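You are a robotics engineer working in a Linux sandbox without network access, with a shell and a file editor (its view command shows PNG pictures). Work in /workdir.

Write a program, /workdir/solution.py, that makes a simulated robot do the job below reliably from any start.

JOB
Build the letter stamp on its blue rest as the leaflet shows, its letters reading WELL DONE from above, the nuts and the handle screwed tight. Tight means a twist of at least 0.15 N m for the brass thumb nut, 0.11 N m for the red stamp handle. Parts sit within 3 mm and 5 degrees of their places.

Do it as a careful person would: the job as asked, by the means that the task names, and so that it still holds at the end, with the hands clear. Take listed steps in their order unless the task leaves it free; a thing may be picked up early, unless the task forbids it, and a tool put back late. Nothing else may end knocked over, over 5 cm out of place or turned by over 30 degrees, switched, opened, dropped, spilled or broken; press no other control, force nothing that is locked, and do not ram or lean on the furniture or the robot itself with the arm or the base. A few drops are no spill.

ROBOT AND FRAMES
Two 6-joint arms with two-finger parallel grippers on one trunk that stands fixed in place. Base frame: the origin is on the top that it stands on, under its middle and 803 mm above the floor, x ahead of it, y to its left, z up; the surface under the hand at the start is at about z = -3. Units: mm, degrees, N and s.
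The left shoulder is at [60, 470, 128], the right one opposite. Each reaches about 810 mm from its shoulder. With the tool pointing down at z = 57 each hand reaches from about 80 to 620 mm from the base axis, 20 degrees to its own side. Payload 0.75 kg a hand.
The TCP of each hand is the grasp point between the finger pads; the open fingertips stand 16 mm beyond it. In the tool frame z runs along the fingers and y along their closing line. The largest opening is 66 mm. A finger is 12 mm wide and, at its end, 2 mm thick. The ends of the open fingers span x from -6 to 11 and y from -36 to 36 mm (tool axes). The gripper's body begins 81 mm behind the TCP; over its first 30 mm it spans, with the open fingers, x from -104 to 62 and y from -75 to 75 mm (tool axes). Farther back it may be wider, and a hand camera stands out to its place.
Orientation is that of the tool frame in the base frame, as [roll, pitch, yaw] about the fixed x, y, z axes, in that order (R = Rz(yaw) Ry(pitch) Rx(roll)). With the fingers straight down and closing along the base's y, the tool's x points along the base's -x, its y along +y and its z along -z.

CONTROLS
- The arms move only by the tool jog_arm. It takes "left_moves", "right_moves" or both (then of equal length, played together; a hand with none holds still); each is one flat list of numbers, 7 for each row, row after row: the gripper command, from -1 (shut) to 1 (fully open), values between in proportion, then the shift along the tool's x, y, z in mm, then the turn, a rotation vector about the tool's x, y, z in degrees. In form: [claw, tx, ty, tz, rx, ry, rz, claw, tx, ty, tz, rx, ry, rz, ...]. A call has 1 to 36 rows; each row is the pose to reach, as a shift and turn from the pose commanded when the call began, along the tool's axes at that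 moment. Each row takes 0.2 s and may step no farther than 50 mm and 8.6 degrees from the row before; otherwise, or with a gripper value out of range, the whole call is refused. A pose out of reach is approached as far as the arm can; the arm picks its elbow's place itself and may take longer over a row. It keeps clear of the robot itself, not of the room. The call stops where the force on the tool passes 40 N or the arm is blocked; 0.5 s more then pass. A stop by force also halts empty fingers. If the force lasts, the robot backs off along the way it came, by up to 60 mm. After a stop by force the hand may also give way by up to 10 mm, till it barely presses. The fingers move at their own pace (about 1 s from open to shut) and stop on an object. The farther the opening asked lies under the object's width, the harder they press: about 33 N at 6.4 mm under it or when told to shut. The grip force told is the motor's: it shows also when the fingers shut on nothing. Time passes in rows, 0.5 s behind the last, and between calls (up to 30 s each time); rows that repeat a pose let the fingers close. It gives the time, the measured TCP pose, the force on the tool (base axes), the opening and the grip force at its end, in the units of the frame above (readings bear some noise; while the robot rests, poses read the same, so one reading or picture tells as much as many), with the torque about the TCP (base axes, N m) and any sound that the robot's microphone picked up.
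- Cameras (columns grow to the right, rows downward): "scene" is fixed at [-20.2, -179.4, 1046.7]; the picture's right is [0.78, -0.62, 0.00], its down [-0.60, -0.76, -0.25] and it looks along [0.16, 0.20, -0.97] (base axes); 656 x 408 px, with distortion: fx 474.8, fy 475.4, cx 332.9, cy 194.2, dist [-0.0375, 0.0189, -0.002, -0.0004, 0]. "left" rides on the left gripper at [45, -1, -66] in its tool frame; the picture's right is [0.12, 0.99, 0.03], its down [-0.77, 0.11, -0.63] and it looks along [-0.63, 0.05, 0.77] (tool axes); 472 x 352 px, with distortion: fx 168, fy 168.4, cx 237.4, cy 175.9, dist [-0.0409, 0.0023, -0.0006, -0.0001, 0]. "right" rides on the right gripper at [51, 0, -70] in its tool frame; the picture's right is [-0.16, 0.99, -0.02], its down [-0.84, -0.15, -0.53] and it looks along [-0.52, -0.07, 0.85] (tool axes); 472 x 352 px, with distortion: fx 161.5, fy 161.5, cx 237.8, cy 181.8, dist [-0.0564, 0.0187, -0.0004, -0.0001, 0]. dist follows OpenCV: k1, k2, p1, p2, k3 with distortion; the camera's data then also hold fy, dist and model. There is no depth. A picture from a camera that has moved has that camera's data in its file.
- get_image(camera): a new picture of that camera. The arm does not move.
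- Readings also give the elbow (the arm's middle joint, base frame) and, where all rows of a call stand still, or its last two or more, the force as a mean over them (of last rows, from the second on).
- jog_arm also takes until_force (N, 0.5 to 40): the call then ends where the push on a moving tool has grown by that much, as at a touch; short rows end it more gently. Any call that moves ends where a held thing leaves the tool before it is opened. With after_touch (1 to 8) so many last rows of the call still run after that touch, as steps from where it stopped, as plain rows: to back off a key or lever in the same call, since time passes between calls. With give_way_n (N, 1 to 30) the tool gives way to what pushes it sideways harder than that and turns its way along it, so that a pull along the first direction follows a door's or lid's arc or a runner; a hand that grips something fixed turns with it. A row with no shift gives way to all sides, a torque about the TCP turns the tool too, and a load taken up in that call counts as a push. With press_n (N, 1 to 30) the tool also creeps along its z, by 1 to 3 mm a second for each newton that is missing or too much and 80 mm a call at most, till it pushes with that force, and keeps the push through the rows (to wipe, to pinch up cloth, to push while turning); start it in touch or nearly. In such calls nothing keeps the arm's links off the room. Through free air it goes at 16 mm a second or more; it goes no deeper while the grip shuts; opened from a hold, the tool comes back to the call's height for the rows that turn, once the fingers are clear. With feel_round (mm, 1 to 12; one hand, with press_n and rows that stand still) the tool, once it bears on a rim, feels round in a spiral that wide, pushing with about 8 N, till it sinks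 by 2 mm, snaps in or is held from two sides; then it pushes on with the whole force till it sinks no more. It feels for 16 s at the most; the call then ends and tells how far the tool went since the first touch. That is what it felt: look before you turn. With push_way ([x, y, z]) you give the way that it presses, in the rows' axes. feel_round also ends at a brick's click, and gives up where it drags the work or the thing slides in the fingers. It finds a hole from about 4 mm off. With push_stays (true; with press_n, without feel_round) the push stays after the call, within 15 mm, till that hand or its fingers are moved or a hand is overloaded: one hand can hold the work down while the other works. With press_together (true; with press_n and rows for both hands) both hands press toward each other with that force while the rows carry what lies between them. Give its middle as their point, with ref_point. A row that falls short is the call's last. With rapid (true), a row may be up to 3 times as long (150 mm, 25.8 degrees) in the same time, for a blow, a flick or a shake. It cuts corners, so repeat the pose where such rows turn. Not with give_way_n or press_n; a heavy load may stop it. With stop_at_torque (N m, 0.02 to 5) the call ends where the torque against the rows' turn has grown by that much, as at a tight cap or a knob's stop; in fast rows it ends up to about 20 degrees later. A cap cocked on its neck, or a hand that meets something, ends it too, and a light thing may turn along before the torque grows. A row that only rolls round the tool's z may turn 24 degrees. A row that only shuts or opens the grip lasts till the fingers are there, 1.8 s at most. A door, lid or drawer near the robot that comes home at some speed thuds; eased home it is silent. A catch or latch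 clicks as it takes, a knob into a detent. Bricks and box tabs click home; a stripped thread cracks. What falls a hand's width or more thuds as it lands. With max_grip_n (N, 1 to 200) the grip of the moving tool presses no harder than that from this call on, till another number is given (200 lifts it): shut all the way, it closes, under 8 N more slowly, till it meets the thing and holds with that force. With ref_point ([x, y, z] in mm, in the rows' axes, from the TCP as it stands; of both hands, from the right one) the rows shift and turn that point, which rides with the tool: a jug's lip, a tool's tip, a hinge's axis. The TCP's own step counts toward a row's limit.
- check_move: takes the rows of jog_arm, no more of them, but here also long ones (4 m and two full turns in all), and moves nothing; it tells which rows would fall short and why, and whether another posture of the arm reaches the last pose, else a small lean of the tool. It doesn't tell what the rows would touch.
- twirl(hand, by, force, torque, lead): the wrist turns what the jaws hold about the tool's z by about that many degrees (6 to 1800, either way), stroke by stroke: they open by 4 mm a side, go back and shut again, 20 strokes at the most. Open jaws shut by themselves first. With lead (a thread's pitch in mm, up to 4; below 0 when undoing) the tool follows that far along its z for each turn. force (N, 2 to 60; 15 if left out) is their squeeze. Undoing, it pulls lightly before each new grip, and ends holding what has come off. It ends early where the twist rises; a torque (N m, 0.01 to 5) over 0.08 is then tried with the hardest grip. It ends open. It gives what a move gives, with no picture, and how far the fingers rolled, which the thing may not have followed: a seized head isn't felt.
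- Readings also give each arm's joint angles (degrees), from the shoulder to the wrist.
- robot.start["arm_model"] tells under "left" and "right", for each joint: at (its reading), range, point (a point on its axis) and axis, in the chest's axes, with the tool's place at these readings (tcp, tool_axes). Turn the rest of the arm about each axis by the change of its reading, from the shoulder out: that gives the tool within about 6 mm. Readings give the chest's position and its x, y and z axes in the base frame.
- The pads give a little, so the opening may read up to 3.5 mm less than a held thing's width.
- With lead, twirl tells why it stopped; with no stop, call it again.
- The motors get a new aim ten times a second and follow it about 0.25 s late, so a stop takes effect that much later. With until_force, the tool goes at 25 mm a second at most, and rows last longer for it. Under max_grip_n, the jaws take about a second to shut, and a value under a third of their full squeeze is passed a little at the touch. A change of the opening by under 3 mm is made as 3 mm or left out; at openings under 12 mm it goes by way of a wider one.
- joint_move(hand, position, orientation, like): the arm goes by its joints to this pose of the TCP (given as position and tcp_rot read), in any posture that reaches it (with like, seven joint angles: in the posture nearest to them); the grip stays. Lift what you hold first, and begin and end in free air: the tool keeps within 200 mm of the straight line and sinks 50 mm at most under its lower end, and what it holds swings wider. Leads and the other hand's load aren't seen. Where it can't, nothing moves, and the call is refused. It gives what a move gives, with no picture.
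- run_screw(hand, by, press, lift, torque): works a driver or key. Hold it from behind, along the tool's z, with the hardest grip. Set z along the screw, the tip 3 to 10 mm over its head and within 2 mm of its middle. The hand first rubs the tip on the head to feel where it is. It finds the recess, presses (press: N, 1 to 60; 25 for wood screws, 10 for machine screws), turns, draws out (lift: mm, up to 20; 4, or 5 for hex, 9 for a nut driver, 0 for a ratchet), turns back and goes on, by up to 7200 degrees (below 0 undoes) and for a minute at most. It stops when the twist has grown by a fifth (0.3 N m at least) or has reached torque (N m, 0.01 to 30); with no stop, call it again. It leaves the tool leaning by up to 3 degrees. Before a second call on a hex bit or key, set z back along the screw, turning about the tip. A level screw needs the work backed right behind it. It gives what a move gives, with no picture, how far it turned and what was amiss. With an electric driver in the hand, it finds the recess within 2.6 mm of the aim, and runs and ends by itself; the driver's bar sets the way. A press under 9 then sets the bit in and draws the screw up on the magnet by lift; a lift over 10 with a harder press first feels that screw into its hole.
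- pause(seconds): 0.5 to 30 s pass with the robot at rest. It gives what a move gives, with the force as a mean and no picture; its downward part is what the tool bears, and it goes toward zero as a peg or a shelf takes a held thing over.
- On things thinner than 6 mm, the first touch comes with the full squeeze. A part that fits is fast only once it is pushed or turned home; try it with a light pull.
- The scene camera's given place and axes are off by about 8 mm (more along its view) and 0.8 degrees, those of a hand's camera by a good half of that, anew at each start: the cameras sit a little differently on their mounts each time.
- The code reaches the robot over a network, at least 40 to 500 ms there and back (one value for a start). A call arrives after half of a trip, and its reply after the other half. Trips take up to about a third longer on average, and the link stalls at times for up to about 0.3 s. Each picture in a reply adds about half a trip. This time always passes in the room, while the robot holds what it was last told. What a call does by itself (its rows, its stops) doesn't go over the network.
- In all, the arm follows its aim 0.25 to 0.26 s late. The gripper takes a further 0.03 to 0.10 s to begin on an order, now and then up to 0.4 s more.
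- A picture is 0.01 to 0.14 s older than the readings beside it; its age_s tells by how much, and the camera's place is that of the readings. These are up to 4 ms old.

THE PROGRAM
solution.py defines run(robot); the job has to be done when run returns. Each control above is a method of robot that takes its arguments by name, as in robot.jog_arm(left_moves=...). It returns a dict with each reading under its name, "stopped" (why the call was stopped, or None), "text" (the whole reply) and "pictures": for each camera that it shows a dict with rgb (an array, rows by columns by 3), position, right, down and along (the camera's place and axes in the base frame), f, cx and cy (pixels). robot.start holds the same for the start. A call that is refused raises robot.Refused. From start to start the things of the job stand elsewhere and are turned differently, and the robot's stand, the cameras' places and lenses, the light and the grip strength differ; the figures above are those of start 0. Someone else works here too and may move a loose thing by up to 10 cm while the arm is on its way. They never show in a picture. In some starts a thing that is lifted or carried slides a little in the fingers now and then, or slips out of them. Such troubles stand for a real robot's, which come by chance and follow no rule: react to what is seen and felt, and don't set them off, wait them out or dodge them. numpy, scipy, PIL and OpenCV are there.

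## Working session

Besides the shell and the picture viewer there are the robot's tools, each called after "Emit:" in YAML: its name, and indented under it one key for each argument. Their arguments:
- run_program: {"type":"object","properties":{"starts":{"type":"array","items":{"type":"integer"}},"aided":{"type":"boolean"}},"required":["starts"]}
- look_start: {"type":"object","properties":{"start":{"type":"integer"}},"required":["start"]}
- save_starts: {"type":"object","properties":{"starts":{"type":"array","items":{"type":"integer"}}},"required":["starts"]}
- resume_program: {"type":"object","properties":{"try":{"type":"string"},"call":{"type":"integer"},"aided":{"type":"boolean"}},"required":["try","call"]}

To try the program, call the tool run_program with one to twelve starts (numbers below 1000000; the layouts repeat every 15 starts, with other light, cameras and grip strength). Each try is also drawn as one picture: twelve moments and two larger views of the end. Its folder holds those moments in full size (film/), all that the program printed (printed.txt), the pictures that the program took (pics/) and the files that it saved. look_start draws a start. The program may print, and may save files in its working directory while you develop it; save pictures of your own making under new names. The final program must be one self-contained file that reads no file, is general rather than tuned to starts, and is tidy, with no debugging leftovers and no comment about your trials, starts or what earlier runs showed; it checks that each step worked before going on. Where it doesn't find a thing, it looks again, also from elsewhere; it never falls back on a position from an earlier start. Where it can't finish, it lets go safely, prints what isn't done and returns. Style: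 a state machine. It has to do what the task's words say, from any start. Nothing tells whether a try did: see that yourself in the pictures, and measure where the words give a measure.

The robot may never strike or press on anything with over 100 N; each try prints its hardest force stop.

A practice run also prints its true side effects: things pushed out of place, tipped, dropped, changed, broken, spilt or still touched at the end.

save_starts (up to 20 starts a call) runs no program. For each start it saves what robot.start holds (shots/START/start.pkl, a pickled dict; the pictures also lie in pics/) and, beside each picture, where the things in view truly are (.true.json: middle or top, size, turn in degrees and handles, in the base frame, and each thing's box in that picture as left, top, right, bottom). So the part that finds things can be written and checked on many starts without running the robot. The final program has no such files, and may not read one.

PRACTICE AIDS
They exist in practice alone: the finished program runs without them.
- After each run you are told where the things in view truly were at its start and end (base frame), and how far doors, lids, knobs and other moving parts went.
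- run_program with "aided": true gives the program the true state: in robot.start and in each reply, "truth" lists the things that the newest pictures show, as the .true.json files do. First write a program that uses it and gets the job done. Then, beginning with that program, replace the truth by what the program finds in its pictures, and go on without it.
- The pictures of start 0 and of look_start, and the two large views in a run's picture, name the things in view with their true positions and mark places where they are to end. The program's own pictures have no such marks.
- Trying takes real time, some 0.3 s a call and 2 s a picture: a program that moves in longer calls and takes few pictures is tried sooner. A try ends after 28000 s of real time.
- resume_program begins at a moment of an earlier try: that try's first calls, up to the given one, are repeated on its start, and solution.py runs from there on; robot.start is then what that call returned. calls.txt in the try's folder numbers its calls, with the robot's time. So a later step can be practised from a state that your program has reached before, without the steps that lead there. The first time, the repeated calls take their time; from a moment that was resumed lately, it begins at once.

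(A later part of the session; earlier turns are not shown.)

```bash
cd /workdir; cat src/e_view.py src/f_hand.py src/g_find.py
```

```text
# ------------------------------------------------------------------ seeing

GAMMA = 2.2


class Edges:
    """A thing's edge points in a picture, and the picture's contrast across each of them.

    slope tells how far each point moves across its edge, in pixels, when the thing shifts
    (mm) or turns (degrees) in the camera's axes or grows (percent).
    """

    def __init__(self, view, thing, placed, scale):
        picture = self.picture = view.picture
        points, along, tint, seen = thing.shape.seen_from(inv(placed)[:3, 3] / scale)
        spots = apply(placed, points * scale)
        arms = spots - apply(placed, thing.shape.middle * scale)
        pixels = picture.project(spots)
        keep = np.flatnonzero(seen & (spots[:, 2] > 20) & (norm(spots) < 270) & picture.inside(pixels, 4))
        if thing is not view.fingers:
            keep = keep[~thing.shape.hides(inv(placed)[:3, 3] / scale, points[keep])]
            keep = keep[~view.hidden(spots[keep], thing)]
        self.pixels, self.tint, spots, arms = pixels[keep], tint[keep], spots[keep], arms[keep]
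        self.marks = np.isin(keep, np.flatnonzero(thing.shape.rows[:, 16]))
        self.along = unit(picture.project(spots + 0.2 * along[keep] @ placed[:3, :3].T) - self.pixels)
        self.across = np.c_[-self.along[:, 1], self.along[:, 0]]
        shift = ((picture.project(spots[:, None] + 0.01 * np.eye(3)) - self.pixels[:, None]) * self.across[:, None]).sum(2) * 100
        self.slope = np.c_[shift, np.radians(np.cross(arms, shift)), (shift * arms).sum(1) / 100]
        apart = self.pixels[None] - self.pixels[:, None]
        gap, lengthwise = (abs((apart * way[:, None]).sum(2)) for way in (self.across, self.along))
        crowded = (gap > 0.5) & (gap < 2.2) & (lengthwise < 4) & (abs(self.along @ self.along.T) > 0.95)
        self.trust = np.where(crowded.any(1), 0.2, 1.0)

    def scan(self, reach):
        steps = np.arange(-reach - 0.5, reach + 0.6, 0.5)
        line = self.pixels[:, None] + steps[:, None] * self.across[:, None]
        values = sum(self.picture.sample(line + aside * self.along[:, None]) for aside in (-1.3, 0, 1.3)) / 3
        if reach < 6:  # A blurred edge is steepest at its true place only in linear light.
            level = values.mean(1, keepdims=True) + 10
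            values = level / GAMMA * (np.maximum(values + 10, 0) / level) ** GAMMA
        fall = values[:, :-2] - values[:, 2:]
        self.contrast = np.where(self.tint.any(1)[:, None], np.maximum((fall * self.tint[:, None]).sum(2), 0), 0.7 * norm(fall))
        self.steps, self.reach = steps[1:-1], reach
        self.strength = self.contrast ** 2 / (self.contrast ** 2 + self.picture.faint ** 2)

    def search(self, mean, cov, prior_mean, prior_weight, chance):
        """The change of pose that puts most points on contrast, by narrowing random draws."""
        strength = (self.strength + 0.5 * self.contrast / (self.contrast + 25)) * np.sqrt(self.trust)[:, None]
        best = mean
        for _ in range(7):
            blur = np.sqrt(np.median(((self.slope @ cov) * self.slope).sum(1))) / 2
            wide = ndimage.maximum_filter1d(strength, 1 + 2 * int(blur), axis=1)
            wide = ndimage.gaussian_filter1d(wide, blur + 0.5, axis=1)
            draws = mean + chance.standard_normal((1500, 7)) @ np.linalg.cholesky(cov + 1e-6 * np.eye(7)).T
            places = np.clip(np.rint((draws @ self.slope.T + self.reach) * 2).astype(int), 0, len(self.steps) - 1)
            off = draws - prior_mean
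            score = wide[np.arange(len(wide)), places].sum(1) - 0.3 * ((off @ prior_weight) * off).sum(1)
            order = np.argsort(-score)[:30]
            best, mean, cov = draws[order[:5]].mean(0), draws[order].mean(0), np.cov(draws[order].T) * 1.3
            if blur < 0.3:
                break
        return best

    def match(self, expected, tolerance):
        """For each point the offset of the clearest edge near the expected one, and its weight."""
        before, here, after = self.contrast[:, :-2], self.contrast[:, 1:-1], self.contrast[:, 2:]
        places = self.steps[1:-1] + np.clip(0.25 * (before - after) / np.minimum(before - 2 * here + after, -1e-6), -1, 1)
        score = (here >= before) * (here > after) * np.sqrt(here) * np.exp(-0.5 * ((places - expected[:, None]) / tolerance) ** 2)
        pick = np.arange(len(score)), score.argmax(1)
        near = np.maximum(0, 1 - ((places[pick] - expected) / (2 * tolerance)) ** 2) ** 2
        return places[pick], self.strength[:, 1:-1][pick] * near * (score[pick] > 0) * self.trust


class Fit:
    """A thing's pose in a camera's axes that best explains the picture, given the belief."""

    PIXEL_ERROR = 0.4

    def __init__(self, view, thing):
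        self.view, self.thing = view, thing
        self.placed, self.scale = inv(view.camera()) @ thing.pose(), thing.size()
        self.floor = np.r_[np.add((0.06, 0.06, 0.15), thing.slack), np.multiply((0.15, 0.15, 0.1), thing.shaky), 0.15 * np.sqrt(thing.shaky)]
        self.count, self.support, self.marks, self.surprise = 0, 0.0, 1.0, 0.0
        slope = view.belief.slope(self.miss)[1]
        cov = slope @ view.belief.cov @ slope.T + np.diag(self.floor ** 2)
        prior_weight, moved = np.linalg.inv(cov), np.zeros(7)
        for share in (1.0, 0.2, 0.0):
            edges = self.edges = Edges(view, thing, self.placed, self.scale)
            if len(edges.pixels) < 10:
                return
            doubt = share * np.sqrt(np.percentile(((edges.slope @ cov) * edges.slope).sum(1), 90))
            edges.scan(int(min(3.5 * doubt + 4, 50)))
            step = np.zeros(7)
            if doubt > 0.9:
                step = edges.search(step, cov * (1.3 * share) ** 2, -moved, prior_weight, view.chance)
            for tolerance in (1.5, 1.0, 0.7, 0.6) if share else (0.7, 0.6):
                offsets, weights = edges.match(edges.slope @ step, tolerance)
                weighted = edges.slope.T * weights / self.PIXEL_ERROR ** 2
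                self.weight = weighted @ edges.slope
                step = np.linalg.solve(self.weight + prior_weight, weighted @ offsets - prior_weight @ moved)
            self.pull = weighted @ offsets - self.weight @ step
            middle = apply(self.placed, thing.shape.middle * self.scale) + step[:3]
            self.scale *= 1 + step[6] / 100
            self.placed = pose(middle, turn(step[3:6]) @ self.placed[:3, :3]) @ pose(-thing.shape.middle * self.scale)
            moved += step
        self.weights = weights
        self.count, self.support = edges.trust.sum(), weights.sum() / edges.trust.sum()
        if edges.marks.any():
            self.marks = weights[edges.marks].sum() / edges.trust[edges.marks].sum()
        self.surprise = np.sqrt(moved @ prior_weight @ moved)

    def miss(self):
        """How the believed pose and scale differ from the fitted ones."""
        believed, size, middle = inv(self.view.camera()) @ self.thing.pose(), self.thing.size(), self.thing.shape.middle
        return np.r_[apply(believed, middle * size) - apply(self.placed, middle * self.scale),
                     turn_of(believed @ inv(self.placed)), 100 * (size / self.scale - 1)]

    def accept(self):
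        self.view.belief.learn(self.miss, self.weight, self.pull, self.floor)


class View:
    """A picture from a hand's camera; it holds until that hand moves."""

    def __init__(self, arm, data, things):
        self.belief, self.camera, self.things = arm.belief, arm.camera, things
        self.picture, self.fingers = Picture(data), Fingers(arm)
        self.chance = np.random.default_rng(0)
        arm.read_at(self.picture.told @ inv(arm.mount), arm.angles)

    def hidden(self, spots, looked_for):
        """Which points, in the camera's axes, lie behind the fingers or another thing."""
        hidden, camera = np.zeros(len(spots), bool), self.camera()
        for thing in [self.fingers] + [thing for thing in self.things if thing.known and thing not in looked_for.members]:
            back = inv(thing.pose()) @ camera
            hidden |= thing.shape.hides(back[:3, 3] / thing.scale(), apply(back, spots) / thing.scale(),
                                        1.0 if thing is self.fingers else -0.3)
        return hidden

    def clear(self):
        """An image that is 1 where the fingers leave the view clear."""
        picture, back = self.picture, inv(self.fingers.pose()) @ self.camera()
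        pixels = np.dstack(np.meshgrid(np.arange(2, picture.width, 4), np.arange(2, picture.height, 4)))
        hidden = self.fingers.shape.hides(back[:3, 3], apply(back, 300 * picture.rays(pixels)), 2.0)
        return cv2.resize(np.float32(~hidden).reshape(pixels.shape[:2]), (picture.width, picture.height))


# ------------------------------------------------------------------ moving

DOWN = pose(rotation=np.diag([-1.0, 1, -1]))
TIP = 16.0
PAD_MIDDLE, PINCH = 3.0, 4.5
WIDEST = 66.0
WRIST_LIMIT = 173.0
TRAVEL_HEIGHT = 108.0
TRUNK_CLEAR = 150.0
SHOULDER_CLEAR = (0, 55, 125, 160, 180), (138, 181, 181, 158, 164)


class Trouble(Exception):
    """A step did not go as it should."""


class OutOfReach(Trouble):
    """The arm cannot get there."""


class Hand(Arm):
    """Moves an arm to true poses, leading each joint by as much as it trails its command.

    How far the joints trail, and where exactly the command stands, is learnt from each move.
    """

    def __init__(self, robot, belief, side):
        super().__init__(belief, side, robot.start)
        self.robot, self.reply, self.claw = robot, robot.start, 1.0
        self.drive = Belief()
        self.drive.reset("friction", (0.06, 0.15, 0.12, 0.06, 0.08, 0.06, 0.1))
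        self.drive.reset("droop", (0.001, 0.15, 0.1, 0.001, 0.03, 0.001, 0.1))
        self.lose_aim()

    def call(self, name, **arguments):
        self.reply = getattr(self.robot, name)(**arguments)
        self.take(self.reply)
        return self.reply

    def lose_aim(self):
        """After a call that sets the command by itself, it is known only roughly."""
        self.aim = self.ease()
        self.drive.reset("aim", (4, 4, 8, 1, 1, 1))

    def trail(self, angles, ways):
        """By how much the joints trail their commands when they move these ways."""
        reach = (abs(self.linkage.load(angles)[1]) - 5) / 2.5 * np.eye(6)[1]
        friction = self.drive["friction"] + (0.2, 0.68, 0.46, 0.2, 0.25, 0.2, 0.22)
        droop = self.drive["droop"] + (0, -0.8, -0.46, 0, 0, 0, -0.3)
        return droop[:6] + droop[6] * reach + ways * (friction[:6] + friction[6] * reach)

    def learn_trail(self, moved):
        to_joints = np.linalg.inv(self.linkage.slope(self.angles)[1])

        def miss():
            aim = self.aim @ nudge(self.drive["aim"])
            ahead = np.r_[aim[:3, 3] - self.read[:3, 3], turn_of(aim @ inv(self.read))]
            return to_joints @ ahead - self.trail(self.angles, self.ways * moved)

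        scatter = to_joints * (0.45, 0.45, 0.45, 0.17, 0.17, 0.17)
        floor = np.where(moved, 0.06, (0.25, 0.9, 0.5, 0.25, 0.3, 0.25))
        self.drive.loosen("aim", (0.1, 0.1, 0.1, 0.02, 0.02, 0.02))
        self.drive.learn(miss, np.linalg.inv(scatter @ scatter.T), np.zeros(6), floor)
        self.aim = self.aim @ nudge(self.drive["aim"])
        self.drive.mean[self.drive.slots["aim"]] = 0

    def angles_for(self, goal, angles=None, unwind=True):
        """The readings at which the tool truly is at the goal, or None if it is out of reach.

        Unless it may unwind, the wrist rather stays at its limit than swings all the way round.
        """
        angles = self.angles if angles is None else angles
        for _ in range(3):
            angles = self.linkage.solve(goal @ inv(self.pose(angles)) @ self.linkage.chain(angles)[0], angles)
            if angles is None:
                return None
        return np.r_[angles[:5], np.clip(wrap(angles[5]) if unwind else angles[5], -WRIST_LIMIT, WRIST_LIMIT)]

    def cramped(self, angles):
        """By how much the gripper's body would be too near its shoulder, which depends on the wrist's angle."""
        tool = self.linkage.chain(angles)[0]
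        least = np.interp(abs(wrap(angles[5] + 10)), *SHOULDER_CLEAR) * min(1, 1.09 - tool[2, 3] / 400)
        return max(0, least - norm((apply(tool, (0, 0, -110)) - self.linkage.points[0])[:2]))

    def jog(self, aims, **options):
        """Command a run of poses, one a row; a torque asked for may end it early."""
        while aims:
            rows = [np.r_[self.claw, six_of(inv(self.aim) @ aim)] for aim in aims[:36]]
            rows = list(itertools.takewhile(lambda row: norm(row[4:]) < 170, rows))
            reply = self.call("jog_arm", **{self.side + "_moves": np.ravel(rows).round(4).tolist()}, **options)
            self.aim, aims = aims[len(rows) - 1], aims[len(rows):]
            if reply["stopped"]:
                self.lose_aim()
                if "torque" in reply["stopped"]:
                    return
                raise Trouble(reply["stopped"])
            if any("out of reach" in key for key in reply):
                self.lose_aim()
                raise OutOfReach("the %s hand fell short" % self.side)

    def line(self, start, goal, step):
        """Joint angles along a straight, eased line to the goal, up to so many mm a row."""
        end = self.angles_for(goal, start, unwind=min(goal[2, 3], self.pose(start)[2, 3]) > TRAVEL_HEIGHT - 15)
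        if end is None:
            raise OutOfReach("a place is out of the %s hand's reach" % self.side)
        first, last = (self.linkage.chain(angles)[0] for angles in (start, end))
        length = norm(last[:3, 3] - first[:3, 3])
        swing = max(norm(turn_of(inv(first) @ last)), norm(self.linkage.slope(start)[1][3:] @ (end - start)))
        count = int(max(1.6 * length / step, swing / 5, 1 + np.sqrt(length) / 1.4)) + 1
        path = [start]
        for share in (1 - np.cos(np.pi * np.arange(1, count + 1) / count)) / 2:
            between = self.linkage.chain(start + share * (end - start))[0]
            between[:3, 3] = first[:3, 3] + share * (last[:3, 3] - first[:3, 3])
            path.append(self.linkage.solve(between, path[-1]))
            if path[-1] is None:
                raise OutOfReach("the way is out of the %s hand's reach" % self.side)
        return path[1:]

    def follow(self, path, **options):
        """Run through these joint angles, one set a row; tells which joints moved freely at the end."""
        aims, anchor, turned_at = [], self.angles, self.angles
        self.ways = self.ways * 0.5
        for angles in path:
            ways = np.where(abs(angles - anchor) > 0.03, np.sign(angles - anchor), self.ways)
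            turned_at = np.where(ways != self.ways, anchor, turned_at)
            anchor, self.ways = np.where(abs(angles - anchor) > 0.03, angles, anchor), ways
            aims.append(self.linkage.chain(angles + self.trail(angles, ways))[0])
        self.jog(aims + aims[-1:], **options)
        return (self.angles - turned_at) * self.ways > 0.3

    def move(self, *goals, step=35.0, free=True):
        """Go through the goals; free tells that the hand touches nothing at the end."""
        path = [self.angles]
        for goal in goals:
            path += self.line(path[-1], goal, step)
        moved = self.follow(path[1:])
        if free:
            self.learn_trail(moved)

    def travel(self, goal, height=TRAVEL_HEIGHT, detour=False):
        """Go to the goal above everything on the table; by a detour if the trunk is in the way."""
        start = self.pose()
        rise, over = (flat(z=max(height - end[2, 3], 0)) @ end for end in (start, goal))
        way = [rise] if rise[2, 3] - start[2, 3] > 3 else []
        nearest = min(np.linspace(rise[:3, 3], over[:3, 3]), key=lambda spot: norm(spot[:2]))
        if detour:
            way += [flat(x=max(TRUNK_CLEAR + 60 - end[0, 3], 0)) @ end for end in (rise, over)]
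        elif norm(nearest[:2]) < min(TRUNK_CLEAR, norm(start[:2, 3]), norm(goal[:2, 3])) - 10:
            way.append(pose((TRUNK_CLEAR, nearest[1], nearest[2]), rise[:3, :3]))
        try:
            self.move(*way, over, *([goal] if over[2, 3] > goal[2, 3] else []))
        except OutOfReach:
            if detour:
                raise
            self.travel(goal, height, detour=True)

    def lift(self, by, **options):
        self.move(flat(z=by) @ self.pose(), **options)

    def ease(self):
        """The command that leaves the arm where it is, pressing on nothing."""
        self.ways = np.zeros(6)
        return self.linkage.chain(self.angles + self.trail(self.angles, self.ways))[0]

    def twist(self, by):
        """Roll the wrist alone, clockwise as seen from above."""
        start = self.ease()
        start = start @ flat(yaw=yaw_of(inv(start) @ self.aim))
        self.jog([start @ flat(yaw=angle) for angle in np.linspace(0, by, 2 + int(abs(by) / 23))])

    def swing(self, by, rate, axis, **options):
        """Turn what the pads hold clockwise about its axis, which lies so far along the tool's x, pressing it down lightly."""
        path = [self.angles]
        for angle in np.linspace(0, by, 2 + int(abs(by) / rate))[1:]:
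            depth = min(angle / 10, 3) + THREAD_PITCH * angle / 360
            path.append(self.linkage.solve(self.read @ flat(axis, 0, depth, angle) @ flat(-axis), path[-1]))
            if path[-1] is None:
                raise OutOfReach("the %s hand cannot turn here" % self.side)
        self.follow(path[1:], rapid=rate > 8, **options)

    def torque(self):
        return self.reply[self.side + "_moment"][2]

    def open_to(self, width, **options):
        rows = 2 + int(abs(width - self.opening) / 12)
        self.claw = float(np.clip(2 * width / WIDEST - 1, -1, 1))
        self.jog([self.ease()] * rows, **options)


# ----------------------------------------------------------------- finding

def by_score(guess):
    return guess[0]


def chroma(rgb):
    """Colours as complex numbers: the angle is the hue, the length the saturation."""
    return rgb @ np.exp(1j * np.radians([0, 120, 240])) / (np.maximum(rgb.max(-1), 0) + 8)


def likeness(rgb, colour):
    """From 0 to 1: how like a colour, given as hue and saturation, these values are."""
    hue, saturation = colour
    off = chroma(rgb) * np.exp(-1j * np.radians(hue)) - saturation
    glare = 0.7 * (rgb[..., 1] > 235)
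    return np.maximum((1 + (off.real / (0.1 + 0.4 * saturation)) ** 2 + (off.imag / 0.17) ** 2) ** -2, glare)


def face_values(view, part, placed, points):
    """The picture at a grid of points on the top of a part at this pose."""
    points = np.insert(points, 2, part.shape.middle[2], axis=-1) * part.size()
    return view.picture.sample(view.picture.project(apply(inv(view.camera()) @ placed, points)))


def read_letter(view, block, placed):
    """How well the likeliest letter matches the top of a block, that letter, and its turn."""
    ticks = np.arange(-20, 21) / 2
    face = face_values(view, block, placed, np.dstack(np.meshgrid(ticks, ticks))) @ np.float32([0.3, 0.5, 0.2])
    matches = []
    for letter, quarters in itertools.product(STROKES, range(4)):
        sheet = np.rot90(cv2.GaussianBlur(np.float32(glyph(letter)), None, 12)[60:-60:10, 60:-60:10], -quarters)
        match = cv2.matchTemplate(face, sheet * (-1 if letter in DARK_LETTERS else 1), cv2.TM_CCOEFF_NORMED)
        matches.append((match.max(), letter, 90 * quarters % (180 if letter in "ON" else 360)))
    return max(matches)


class Chart:
    """A picture laid flat on a level plane, with holes and the borders of a part's colour marked in it."""

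    WAYS = 16

    def __init__(self, view, part, middle, reach):
        self.view, self.part, self.middle = view, part, np.array(middle, float)
        self.grain = 2.0 if part.large else 0.75
        self.margin = int((part.shape.radius + 10) / self.grain)
        self.cells = int(reach / self.grain)
        spots = apply(inv(view.camera()), self.grid(self.cells + self.margin))
        pixels = view.picture.project(spots)
        self.rgb = cv2.GaussianBlur(view.picture.sample(pixels), None, 0.6)
        seen = (view.picture.sample(pixels, view.clear()) > 0.5) & view.picture.inside(pixels) & (spots[..., 2] > 20)
        like, shade = np.float32(likeness(self.rgb, part.colour)), np.log(np.maximum(self.rgb, 0) + 20)

        def moved(image, way):
            return np.roll(image, -np.rint([way.real, way.imag]).astype(int), (0, 1))

        def differs(first, second):
            change = np.square(first - second).sum(2)
            return change / (change + 0.06)

        dip = ndimage.maximum_filter(ndimage.black_tophat(shade.mean(2), 11), 3) ** 2
        self.holes = np.where(seen, dip / (dip + 0.1), np.float32(0.2))
        self.borders = []
        for way in np.exp(2j * np.pi * np.arange(self.WAYS) / self.WAYS):
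            border = differs(shade, moved(shade, 4 * way)) * (1 - 0.6 * differs(moved(shade, 1.5j * way), moved(shade, -1.5j * way)))
            self.borders.append(np.where(seen & moved(seen, 4 * way), like * border, np.float32(0.08)))

    def grid(self, cells):
        ticks = np.arange(-cells, cells + 1) * self.grain
        x, y = np.meshgrid(ticks, ticks, indexing="ij")
        return np.dstack([x, y, 0 * x]) + self.middle

    def shifted(self, placed, cell):
        return flat(*np.subtract(cell, self.cells) * self.grain) @ placed

    def cover(self, placed, size=1.0):
        """The cells that the part covers at this pose; and the eye and the cells in the part's axes."""
        size *= self.part.scale()
        eye, plane = (apply(inv(placed), points) / size for points in (self.view.camera()[:3, 3], self.grid(self.margin)))
        return self.part.shape.hides(eye, (2 * plane - eye).reshape(-1, 3)).reshape(plane.shape[:2]), eye, plane

    def match(self, placed, size):
        """How well the part's outline and holes fit, for each shift of it from this upright pose."""
        mask, _, plane = self.cover(placed, size)
        depth = ndimage.distance_transform_edt(mask)
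        inward = np.gradient(ndimage.gaussian_filter(np.float32(mask), 1.5))
        ring = np.argwhere((depth > 1.9) & (depth < 2.9))
        ring = ring[np.argsort(np.arctan2(*(ring - ring.mean(0)).T))][::1 + len(ring) // 90]
        size, sides = 2 * self.cells + 1, ([], [], [], [])
        for i, j in ring:
            way = np.degrees(np.arctan2(-inward[1][i, j], -inward[0][i, j]))
            sides[round((way - yaw_of(placed)) / 90) % 4].append(self.borders[round(way / 360 * self.WAYS)][i:i + size, j:j + size])
        score = np.mean([np.log(sum(side) / len(side) + 1e-3) for side in sides if side], axis=0)
        for hole in self.part.shape.holes:
            i, j = np.unravel_index(norm(plane - hole).argmin(), mask.shape)
            score += np.log(self.holes[i:i + size, j:j + size] + 0.2) / len(self.part.shape.holes) / 2
        return np.exp(score)

    def upright(self, floor):
        """The likeliest poses of the part standing on the floor, each with its score."""
        poses = [flat(*self.middle[:2], floor, yaw) for yaw in range(0, self.part.period, 5 if self.part.large else 15)]
        scores = np.max([[self.match(placed, size) for placed in poses] for size in self.part.sizes], axis=0)
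        best = scores.max(0)
        peaks = np.argwhere(best == ndimage.maximum_filter(best, 11))
        peaks = sorted(map(tuple, peaks), key=lambda peak: -best[peak])[:6]
        return [(best[i, j], self.shifted(poses[scores[:, i, j].argmax()], (i, j))) for i, j in peaks]

    def fallen(self):
        """The poses, at any tilt, that best cover the patch of the part's colour in the middle, each with its score."""
        part, middle = self.part, self.cells + self.margin
        core, ground = np.s_[middle - 12:middle + 13, middle - 12:middle + 13], np.median(self.rgb, axis=(0, 1))
        brighter = np.clip(6 * (self.rgb.max(2) / (ground.max() + 1) - 1.1), 0, 1)
        like = (likeness(self.rgb, part.colour) * np.maximum(brighter, 1 - likeness(ground, part.colour) / 2))[core]
        if np.percentile(like, 75) < 0.25:
            return []
        body = chroma(np.median(self.rgb[core][like >= np.percentile(like, 65)], axis=0))

        def alike(rgb):
            off = (chroma(rgb) - body) * np.exp(-1j * np.angle(body))
            return 1 / (1 + ((off.real / 0.17) ** 2 + (off.imag / 0.1) ** 2) ** 2)

        patch = ndimage.grey_closing(alike(self.rgb) * np.maximum(brighter, 1 - 2 * alike(ground)), 5)

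        def guess(placed):
            mask, eye, plane = self.cover(placed)
            sole = abs(eye + (plane - eye) * eye[2] / (eye[2] - plane[..., 2:])).max(2) < part.sole / 2 * (eye[2] < 0)
            inside = mask & ~sole
            around = ndimage.maximum_filter(mask, 9) & ~inside
            scores = cv2.matchTemplate(np.float32(patch), np.float32(inside / inside.sum() - around / around.sum()), cv2.TM_CCORR)
            return scores.max(), self.shifted(placed, np.unravel_index(scores.argmax(), scores.shape))

        found = []
        for tilt in part.tilts:
            guesses = [guess(flat(*self.middle, yaw) @ leaning(tilt) @ flat(*-part.shape.middle / 2, spin))
                       for yaw in range(0, 360, 15) for spin in range(0, part.period, 45)]
            found += sorted(guesses, key=by_score)[-6:]
        return [(score, placed) for score, placed in found if score > 0.56]
```

```bash
cd /workdir; cat src/h_parts.py src/i_bench.py
```

```text
# ------------------------------------------------------------------- parts

class Part:
    """A part whose pose is kept relative to what carries it: the table, another part or a hand.

    It is laid out shelf above the table; fallen, it may lie at one of the tilts and show a sole
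    of another colour. Its place in the stamp is home, a point of its base, at any of its turns.
    It is gripped with the fingertips at the height tip, and meets its base entry above its place.
    """

    side, shelf, sole, tilts = "right", 0.0, 0.0, ()
    shaky, slack, size_doubt, sizes = 1.0, 0.0, 0.05, (1.0,)
    period, turns = 180, (0, 180)
    opening = parting = WIDEST
    sink, torque, letter = 4.0, None, None

    def __init__(self, belief, base=None, home=None):
        self.belief, self.base, self.home, self.members = belief, base, home, (self,)
        self.carrier, self.seat, self.offset = None, np.zeros(3), pose()
        self.rise, self.tight = 0.0, False
        self.hint, self.troubles, self.set_downs, self.failed_grips = None, 0, 0, []
        belief.reset((self, "size"), [self.size_doubt])

    @property
    def large(self):
        return self.shape.radius > 50

    @property
    def known(self):
        return self.carrier is not None and self.carrier.known

    @property
    def placed(self):
        return self.carrier is not None and self.carrier is self.base

    @property
    def done(self):
        return self.placed and (self.tight or not self.torque)

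    def scale(self):
        return 1 + self.belief["scale"][0] / 100

    def size(self):
        """The scale at which it appears in pictures, where rounded edges mislead."""
        return self.scale() + self.belief[self, "size"][0] / 100

    def pose(self):
        return self.carrier.pose() @ pose(self.seat * self.scale()) @ self.offset @ nudge(self.belief[self])

    def point(self, x=0.0, y=0.0, z=0.0):
        """The pose of a point of the part, given in nominal mm."""
        return self.pose() @ pose(np.multiply((x, y, z), self.scale()))

    def target(self):
        return self.base.point(*self.home)

    def off_place(self):
        return (inv(self.target()) @ self.pose())[:3, 3]

    def found_in_place(self):
        """Whether it was found in its place, or on the thread above it."""
        x, y, z = self.off_place()
        turned = abs(wrap(yaw_of(inv(self.target()) @ self.pose()) - np.array(self.turns))).min()
        return np.hypot(x, y) < 3 and tilt_of(self.pose()) < 3 and (z < self.entry + 2 if self.torque else z < 3 and turned < 10)

    def at_thread(self):
        """Whether it is so near its thread that it may have caught."""
        return bool(self.torque) and self.base.known and norm(self.off_place()[:2]) < 8 and self.off_place()[2] < self.entry + 3

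    def off_thread(self):
        """Below zero where its hole has gone over the stud: the higher and the farther aside, the more."""
        return self.off_place()[2] - self.entry * self.scale() + norm(self.off_place()[:2]) / 2

    def grip(self, yaw, shift=PAD_MIDDLE, lean=0.0):
        return flat(z=self.tip * self.scale(), yaw=yaw) @ leaning(lean) @ DOWN @ flat(-shift, 0, -TIP)

    def grips(self):
        """The tool's possible poses on the part, each with a cost."""
        return [(self.grip(yaw, shift), abs(shift) / 5) for yaw in (0, 180) for shift in (0, 15, -15, 30, -30)]

    def put(self, carrier, seat, offset, spread):
        self.carrier, self.seat, self.offset = carrier, np.array(seat, float), offset
        self.belief.reset(self, spread)

    def put_in_place(self):
        """It sits in its place, or as far up its thread as it has still to be turned."""
        if self.torque and not self.placed:
            self.rise = np.clip(self.off_place()[2] + 0.5, 0, self.entry - self.sink)
        self.put(self.base, self.home, flat(z=max(self.rise, 0)), self.play)

    def lose(self):
        self.hint, self.carrier, self.tight = self.pose()[:2, 3], None, False

    def stir(self, share=1.0):
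        """It may have slid since it was last seen: in its place within its play, else freely."""
        if self.placed:
            self.belief.fade(self, self.play, np.sqrt(1 - share ** 2))
        elif isinstance(self.carrier, Hand):
            self.belief.loosen(self, share * np.array([3, 0.2, 4, 0.3, 3, 0.5]))
        else:
            self.belief.loosen(self, share * np.array([4, 4, 0.2, 0.1, 0.1, min(200 / self.shape.radius, 8)]))


class Rest(Part):
    name, shape, colour, skin = "rest", rest_shape(), (-151, 0.32), polygon(74)
    sizes = (0.88, 0.92, 0.96, 1.0, 1.04, 1.08)  # It is looked for before the scale is known.


class Frame(Part):
    name, shape, colour, skin = "frame", frame_shape(), (60, 0.16), polygon(10) * (8, 1)
    shelf, width, tip, entry = RUNNER_TOP, FRAME_WIDTH, 1.0, WALL_TOP - LEDGE_TOP
    play = (1.5, 1.5, 0.2, 0.15, 0.1, 1.0)


class Plate(Part):
    name, shape, colour, skin = "plate", plate_shape(), (30, 0.5), polygon(36) * (2.5, 1)
    shelf, width, tip, entry = RUNNER_TOP, PLATE_WIDTH, -1.0, STUD_TOP - COLLAR_TOP
    play = (0.45, 0.45, 0.2, 0.2, 0.1, 0.4)


class Block(Part):
    COLOURS = {"W": (9, 0.68), "E": (51, 0.71), "L": (111, 0.52), "D": (-140, 0.45), "O": (26, 0.67), "N": (-71, 0.37)}
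    side, skin = "left", np.vstack([rectangle(14.2, width) for width in (3, 8, 13)])
    shelf, shaky, size_doubt, period = BOARD_TOP, 12.0, 1.0, 90
    sole, tilts = STEM_WIDTH, (22, 45, 65, 85, 112, 140, 180)
    width, tip, entry, opening, parting = 16.3, STEM_TOP + 2, STEM_TOP, 31.0, 23.0
    play = (0.5, 0.5, 0.3, 0.2, 0.2, 2.0)

    def __init__(self, belief, base, home, letter):
        super().__init__(belief, base, home)
        self.name, self.letter = "letter " + letter, letter
        self.shape, self.colour = block_shape(letter), self.COLOURS[letter]
        self.turns = (0, 180) if letter in "ON" else (0,)

    def grips(self):
        """Held by its letter's left and right, it has to be set down and taken afresh."""
        return [(self.grip(yaw, lean=lean), 28 * (yaw % 180 > 0) + abs(lean) / 2) for yaw in range(0, 360, 90) for lean in (0, 7, -7)]


class Nut(Part):
    name, shape, colour, skin = "nut", nut_shape(), (47, 0.66), polygon(15)
    shaky, size_doubt, period, turns = 12.0, 1.0, 1, range(0, 360, 10)
    width, tip, entry, opening, parting = 21.0, 4.0, STUD_TOP - COLLAR_TOP - PLATE_THICK, 30.0, 37.0
    shelf, sink, torque, notch = BOARD_TOP, 1.2, 0.15, 6.0
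    play = (0.3, 0.3, 0.6, 0.2, 0.2, 12)

    def grips(self):
        return [(self.grip(yaw), 0) for yaw in range(0, 360, 15)]


class Handle(Nut):
    name, shape, colour, skin = "handle", handle_shape(), (7, 0.7), polygon(22)
    width, tip, entry, opening, parting = 30.0, 25.0, PLATE_STUD_TOP - PLATE_THICK, 44.0, 46.0
    tilts, sink, torque, notch = (30, 55, 79, 100, 125), 3.5, 0.11, 2.0


# --------------------------------------------------------------- the bench

SIDES = {"left": 1, "right": -1}
SEARCH_SPOTS = [(x, y) for x in (15, 100, 185, 270) for y in (-230, 230)] + [(125, 0), (165, 0), (215, 0), (280, 0)]


class Bench:
    """Both hands and all the parts; looks at them, and looks for them."""

    def __init__(self, robot):
        self.robot, self.belief = robot, Belief()
        belief = self.belief
        belief.reset("scale", [3.0])
        self.table = Table(belief)
        self.hands = {side: Hand(robot, belief, side) for side in ("right", "left")}
        self.rest = Rest(belief)
        self.frame = Frame(belief, self.rest, (0, 0, LEDGE_TOP))
        self.plate = Plate(belief, self.frame, (0, 0, COLLAR_TOP))
        self.blocks = [Block(belief, self.frame, (*slot_place(row, column), FRAME_THICK - STEM_TOP), letter)
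                       for row, word in enumerate(("WELL", "DONE")) for column, letter in enumerate(word)]
        self.nuts = [Nut(belief, self.frame, (x, 0, COLLAR_TOP + PLATE_THICK)) for x in (-STUD_AT, STUD_AT)]
        self.handle = Handle(belief, self.plate, (0, 0, PLATE_THICK))
        self.stack = Stack(self.frame, self.plate)
        self.steps = [self.frame, *self.blocks, self.plate, *self.nuts, self.handle]
        self.parts = [self.rest] + self.steps
        self.hand, self.view = self.hands["right"], None

    def use(self, side):
        """Work on with this hand, with the other one out of the way; None clears both."""
        for other, hand in self.hands.items():
            parking = flat(280, 310 * SIDES[other], 135) @ DOWN
            if other != side and norm(hand.pose()[:3, 3] - parking[:3, 3]) > 40:
                hand.travel(parking)
        self.hand = self.hands.get(side, self.hand)

    def holder(self):
        """The hand that holds a part, if one does."""
        return next((part.carrier for part in self.parts if isinstance(part.carrier, Hand)), None)

    def stamp(self):
        """The parts by which the stamp shows, as far as it is built."""
        body = [self.stack] if self.plate.placed else [self.frame] if self.frame.placed else []
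        return [self.rest] + body + [nut for nut in self.nuts if nut.done]

    def look(self, *parts):
        """Take a picture and learn from it; returns those of the parts that are not where they should show."""
        side = self.hand.side
        self.view = View(self.hand, self.robot.get_image(camera=side)["pictures"][side], self.parts)
        if self.hand is not self.holder():
            self.refine(self.view.fingers)
        missing = [part for part in dict.fromkeys(parts) if not self.track(part)]
        if self.stack in parts and self.stack not in missing:
            self.plate.stir(0.3)
            self.refine(self.plate)
        return missing

    def refine(self, thing):
        fit = Fit(self.view, thing)
        if fit.support > 0.5 and fit.surprise < 5:
            fit.accept()

    def track(self, part):
        fit = Fit(self.view, part)
        if fit.count < 20:
            return True
        if fit.support < 0.62 or fit.surprise > 3.5:
            firm = self.belief.mean.copy(), self.belief.cov.copy()
            part.stir()
            slid = Fit(self.view, part)
            if slid.support > max(0.45, fit.support + (0.05 if fit.surprise < 4.5 else -0.05)):
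                fit = slid
            else:
                self.belief.mean, self.belief.cov = firm
        if fit.support > min(0.33 + fit.surprise / 30, 0.45) and fit.surprise < 6:
            fit.accept()
            return True
        return False

    @staticmethod
    def vantage(spot, height, yaw):
        """A tool pose from which the camera sees the spot between the fingers."""
        return flat(*spot[:2], height, yaw) @ DOWN @ flat(x=-15)

    def find(self, part):
        """Look for the part, first where it was last seen, then all over the table."""
        if part.known:
            part.lose()
        known = [other.pose()[:2, 3] for other in self.steps if other.carrier is self.table and other.side == part.side]
        near = known[-1] if known else (165, 0) if part is self.rest else (100, 230 * SIDES[part.side])
        spots = SEARCH_SPOTS if part.hint is None else SEARCH_SPOTS + [tuple(part.hint)]
        spots = sorted(spots, key=lambda spot: norm(np.subtract(spot, near if part.hint is None else part.hint)))
        for again in (False, True):
            least, untried, tried, yaw = 0.46 if part.hint is None else 0.3, [], [], 50 * ((again + part.troubles + 1) % 3 - 1)
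            for spot in spots:
                if self.go_over(spot, 130, yaw, part.side):
                    least = max(least - 0.06, 0.2)
                    untried = sorted(untried + self.guesses(part, spot, 130, self.floor_at(spot, part))[:3], key=by_score)
                while untried and untried[-1][0] > least:
                    guess = untried.pop()[1]
                    if all(norm(guess[:2, 3] - other) > 15 for other in tried):
                        tried.append(guess[:2, 3])
                        if self.examine(part, guess, yaw, again or part.hint is not None):
                            return
                        part.carrier = None
        raise Trouble("the %s is nowhere to be seen" % part.name)

    def go_over(self, spot, height, yaw, side):
        """Look down on the spot with the nearer free hand; tells whether it could."""
        free = [other for other, hand in self.hands.items() if hand is not self.holder()]
        self.use(max(free, key=lambda other: SIDES[other] * (spot[1] + 140 * SIDES[side])))
        goal = self.vantage(spot, height, yaw)
        for post, least in ((np.zeros(2), 125), (self.hand.linkage.points[0, :2], 162)):
            goal[:2, 3] = post + (goal[:2, 3] - post) * max(1, least / norm(goal[:2, 3] - post))
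        self.hand.claw = 1.0
        try:
            self.hand.travel(goal, height)
        except OutOfReach:
            return False
        self.look()
        return True

    def floor_at(self, spot, part):
        """The height at which the part would lie at the spot: on its board, unless it has strayed."""
        floor = self.table.pose()[2, 3] + part.shelf
        if part.hint is None:
            return floor
        under = [other.point(*other.shape.middle)[2, 3] - 3 for other in self.stamp() if other.known and other is not part
                 and other.shape.hides(np.array([0, 0, 1e4]), apply(inv(other.pose()), [(*spot, floor - 50)]))[0]]
        return max([floor - part.shelf / 3] + under)

    def guesses(self, part, spot, reach, floor):
        """Poses near the spot at which the part may stand, the likeliest first; its twin is left out."""
        eye, top = self.view.camera()[:3, 3], part.shape.middle
        twins = [unit(apply(other.pose(), top) - eye) for other in self.steps if other.known and other is not part and other.name == part.name]
        return [(score, placed) for score, placed in Chart(self.view, part, (*spot, floor + top[2]), reach).upright(floor)
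                if all(norm(unit(apply(placed, top) - eye) - twin) > 0.06 for twin in twins)]

    def examine(self, part, guess, yaw, strayed):
        """Look closely at a guess, and take it as the part's pose if it proves right.

        A part that may have strayed can lie at any height or tilt, so it takes a second view.
        """
        spot, height, yaw = guess[:2, 3], *((115, wrap(yaw_of(guess) + 90, 180)) if part.large else (95, yaw))
        if not self.go_over(spot, height, yaw, part.side):
            return False
        floor, tilt = self.floor_at(spot, part), 4 if strayed and part.large and part.shelf else 0.1
        spread = (2.5, 2.5, 0.02 if part is self.rest else 8 if strayed else 2.5, tilt, tilt, 3 if part.large else 7)
        guesses = self.guesses(part, spot, 25, floor)[:3]
        fits = ((self.try_pose(part, placed, spread), 0.12 * (strayed and score > 0.25)) for score, placed in guesses)
        fit = next((fit for fit, favour in fits if self.is_right(fit, favour * (part in self.nuts))), None)
        if not fit and strayed and part.tilts and guesses:
            fit = self.try_fallen(part, guesses[0][1])
        if not fit:
            return False
        if not part.large:
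            fit.floor[6] = 4.0  # From afar, a shadow is easily taken for part of it.
        if tilt_of(part.pose()) < 1:
            self.belief.loosen(part, (30, 30, 0, 0, 0, 10))
        fit.accept()
        return not strayed or (self.go_over(part.pose()[:2, 3], height, yaw + 55, part.side) and not self.look(part))

    def try_pose(self, part, placed, spread):
        """The fit of the part from about this pose, turned as its letter or the stamp's axes ask."""
        turned = read_letter(self.view, part, placed)[2] if part.letter else 180 * (part.large and abs(wrap(yaw_of(placed) + 90)) > 90)
        part.put(self.table, (0, 0, 0), inv(self.table.pose()) @ placed @ flat(yaw=turned), spread)
        return Fit(self.view, part)

    def is_right(self, fit, favour):
        """Whether the part's edges, colour and letter are there; favour allows for a ground of its own colour."""
        part, placed = fit.thing, self.view.camera() @ fit.placed
        support, marks = fit.support + favour, fit.marks + favour if fit.edges.marks.any() else 0.55
        if fit.count < 25 or support < 0.5 or support + marks < 1 + fit.surprise / 30:
            return False
        if part.letter:
            match, *reading = read_letter(self.view, part, placed)
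            if match < 0.75 or reading != [part.letter, 0]:
                return False
        return np.percentile(likeness(face_values(self.view, part, placed, part.skin[None]), part.colour), 25) > 0.2

    def try_fallen(self, part, guess):
        """The best fit of the part lying at any tilt where the guess shows, if there is a fair one."""
        if part.letter:
            match, letter, _ = read_letter(self.view, part, guess)
            if match > 0.7 and letter != part.letter:
                return None
        spread, rated = (5, 5, 5, 8, 8, 15), []
        for cover, placed in Chart(self.view, part, apply(guess, part.shape.middle / 2), 20).fallen():
            fit = self.try_pose(part, placed, spread)
            facing = max(-unit(fit.placed[:3, 3]) @ fit.placed[:3, 2], 0) if part.letter else 0
            on_its_side = abs(tilt_of(placed) - 85) < 10
            if fit.support > 0.47:
                rated.append((cover + fit.support + facing * (fit.marks - 0.5) + 0.08 * on_its_side, placed))
        return self.try_pose(part, max(rated, key=by_score)[1], spread) if rated else None
```

```bash
cd /workdir; export OMP_NUM_THREADS=1; cat dev/tt.py; python dev/tt.py 035_start49 60 400 | cut -c1-200 | awk 'NR%3==1' | head -70
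```

```text
import pickle,numpy as np,sys
L=pickle.load(open('/workdir/runs/%s/log.pkl'%sys.argv[1],'rb'))
for i in range(int(sys.argv[2]),int(sys.argv[3])):
    n,k,q=L[i]
    if n=='get_image': print(i,*['%s %s %s'%(t['name'].split()[-1],np.round(t['centre'],1).tolist(),round(t['yaw'])) for t in q['truth'] if 'yaw' in t and any(x in t['name'] for x in('rest','frame','plate','nut'))and t['centre'][1]>-150])
62 rest [143.0, 28.0, 1.0] -103 frame [143.0, 27.0, 26.0] 77
70 rest [143.0, 28.0, 1.0] -103 frame [143.0, 27.0, 24.0] 77
76 rest [143.0, 28.0, 1.0] -103 frame [143.0, 27.0, 24.0] 77
84 rest [143.0, 28.0, 1.0] -103 frame [143.0, 27.0, 24.0] 77
93 rest [143.0, 28.0, 1.0] -103 frame [143.0, 27.0, 24.0] 77
100 rest [143.0, 28.0, 1.0] -103 frame [143.0, 27.0, 24.0] 77
108 rest [143.0, 28.0, 1.0] -103 frame [143.0, 27.0, 24.0] 77
115 rest [143.0, 28.0, 1.0] -103 frame [143.0, 28.0, 24.0] 77
122 rest [143.0, 28.0, 1.0] -103 frame [143.0, 28.0, 24.0] 77
131 rest [143.0, 28.0, 1.0] -103 frame [143.0, 28.0, 24.0] 77
138 rest [143.0, 28.0, 1.0] -103 frame [143.0, 28.0, 24.0] 77
145 rest [143.0, 28.0, 1.0] -103 frame [143.0, 28.0, 24.0] 77
152 rest [143.0, 28.0, 1.0] -103 frame [143.0, 28.0, 24.0] 77
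163 rest [143.0, 28.0, 1.0] -103 frame [143.0, 28.0, 24.0] 77
170 rest [143.0, 28.0, 1.0] -103 frame [143.0, 27.0, 24.0] 77
176 rest [143.0, 28.0, 1.0] -103 frame [143.0, 27.0, 24.0] 77
184 rest [143.0, 28.0, 1.0] -103 frame [143.0, 27.0, 24.0] 77
192 rest [143.0, 28.0, 1.0] -103 frame [143.0, 28.0, 24.0] 77
198 rest [143.0, 28.0, 1.0] -103 frame [143.0, 28.0, 24.0] 77
209 rest [143.0, 28.0, 1.0] -103 frame [143.0, 28.0, 24.0] 77
214 rest [143.0, 28.0, 1.0] -103 frame [143.0, 28.0, 24.0] 77
222 rest [143.0, 28.0, 1.0] -103 frame [143.0, 28.0, 24.0] 77
231 rest [143.0, 28.0, 1.0] -103 frame [143.0, 27.0, 24.0] 77
238 rest [143.0, 28.0, 1.0] -103 frame [143.0, 27.0, 24.0] 77
244 rest [143.0, 28.0, 1.0] -103 frame [143.0, 27.0, 24.0] 77
250 rest [143.0, 28.0, 1.0] -103 frame [143.0, 27.0, 24.0] 77
261 rest [143.0, 28.0, 1.0] -103 frame [143.0, 28.0, 24.0] 77
268 rest [143.0, 28.0, 1.0] -103 frame [143.0, 28.0, 24.0] 77
274 rest [143.0, 28.0, 1.0] -103 frame [143.0, 28.0, 24.0] 77
283 rest [143.0, 28.0, 1.0] -103 frame [143.0, 28.0, 24.0] 77
290 rest [143.0, 28.0, 1.0] -103 frame [143.0, 28.0, 24.0] 77
296 rest [143.0, 28.0, 1.0] -103 frame [143.0, 28.0, 24.0] 77
308 rest [143.0, 28.0, 1.0] -103 frame [143.0, 28.0, 24.0] 77 plate [144.0, 27.0, 47.0] -103
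315 rest [143.0, 28.0, 1.0] -103 frame [143.0, 28.0, 24.0] 77 plate [144.0, 28.0, 35.0] -103
324 rest [143.0, 28.0, 1.0] -103 frame [143.0, 28.0, 24.0] 77 plate [144.0, 28.0, 35.0] -103 nut [160.0, 78.0, 51.0] 124
332 rest [143.0, 27.0, 1.0] -103 frame [144.0, 29.0, 28.0] 77 plate [143.0, 27.0, 39.0] -103 nut [157.0, 83.0, 53.0] 164
343 rest [143.0, 28.0, 1.0] -103 frame [142.0, 26.0, 28.0] 77 plate [141.0, 25.0, 39.0] -103 nut [155.0, 81.0, 54.0] 131
353 rest [143.0, 28.0, 1.0] -103 frame [143.0, 29.0, 32.0] 77 plate [142.0, 28.0, 42.0] -103 nut [156.0, 84.0, 54.0] 168Traceback (most recent call last):
  File "/workdir/dev/tt.py", line 4, in <module>
    n,k,q=L[i]
          ~^^^
IndexError: list index out of range
```

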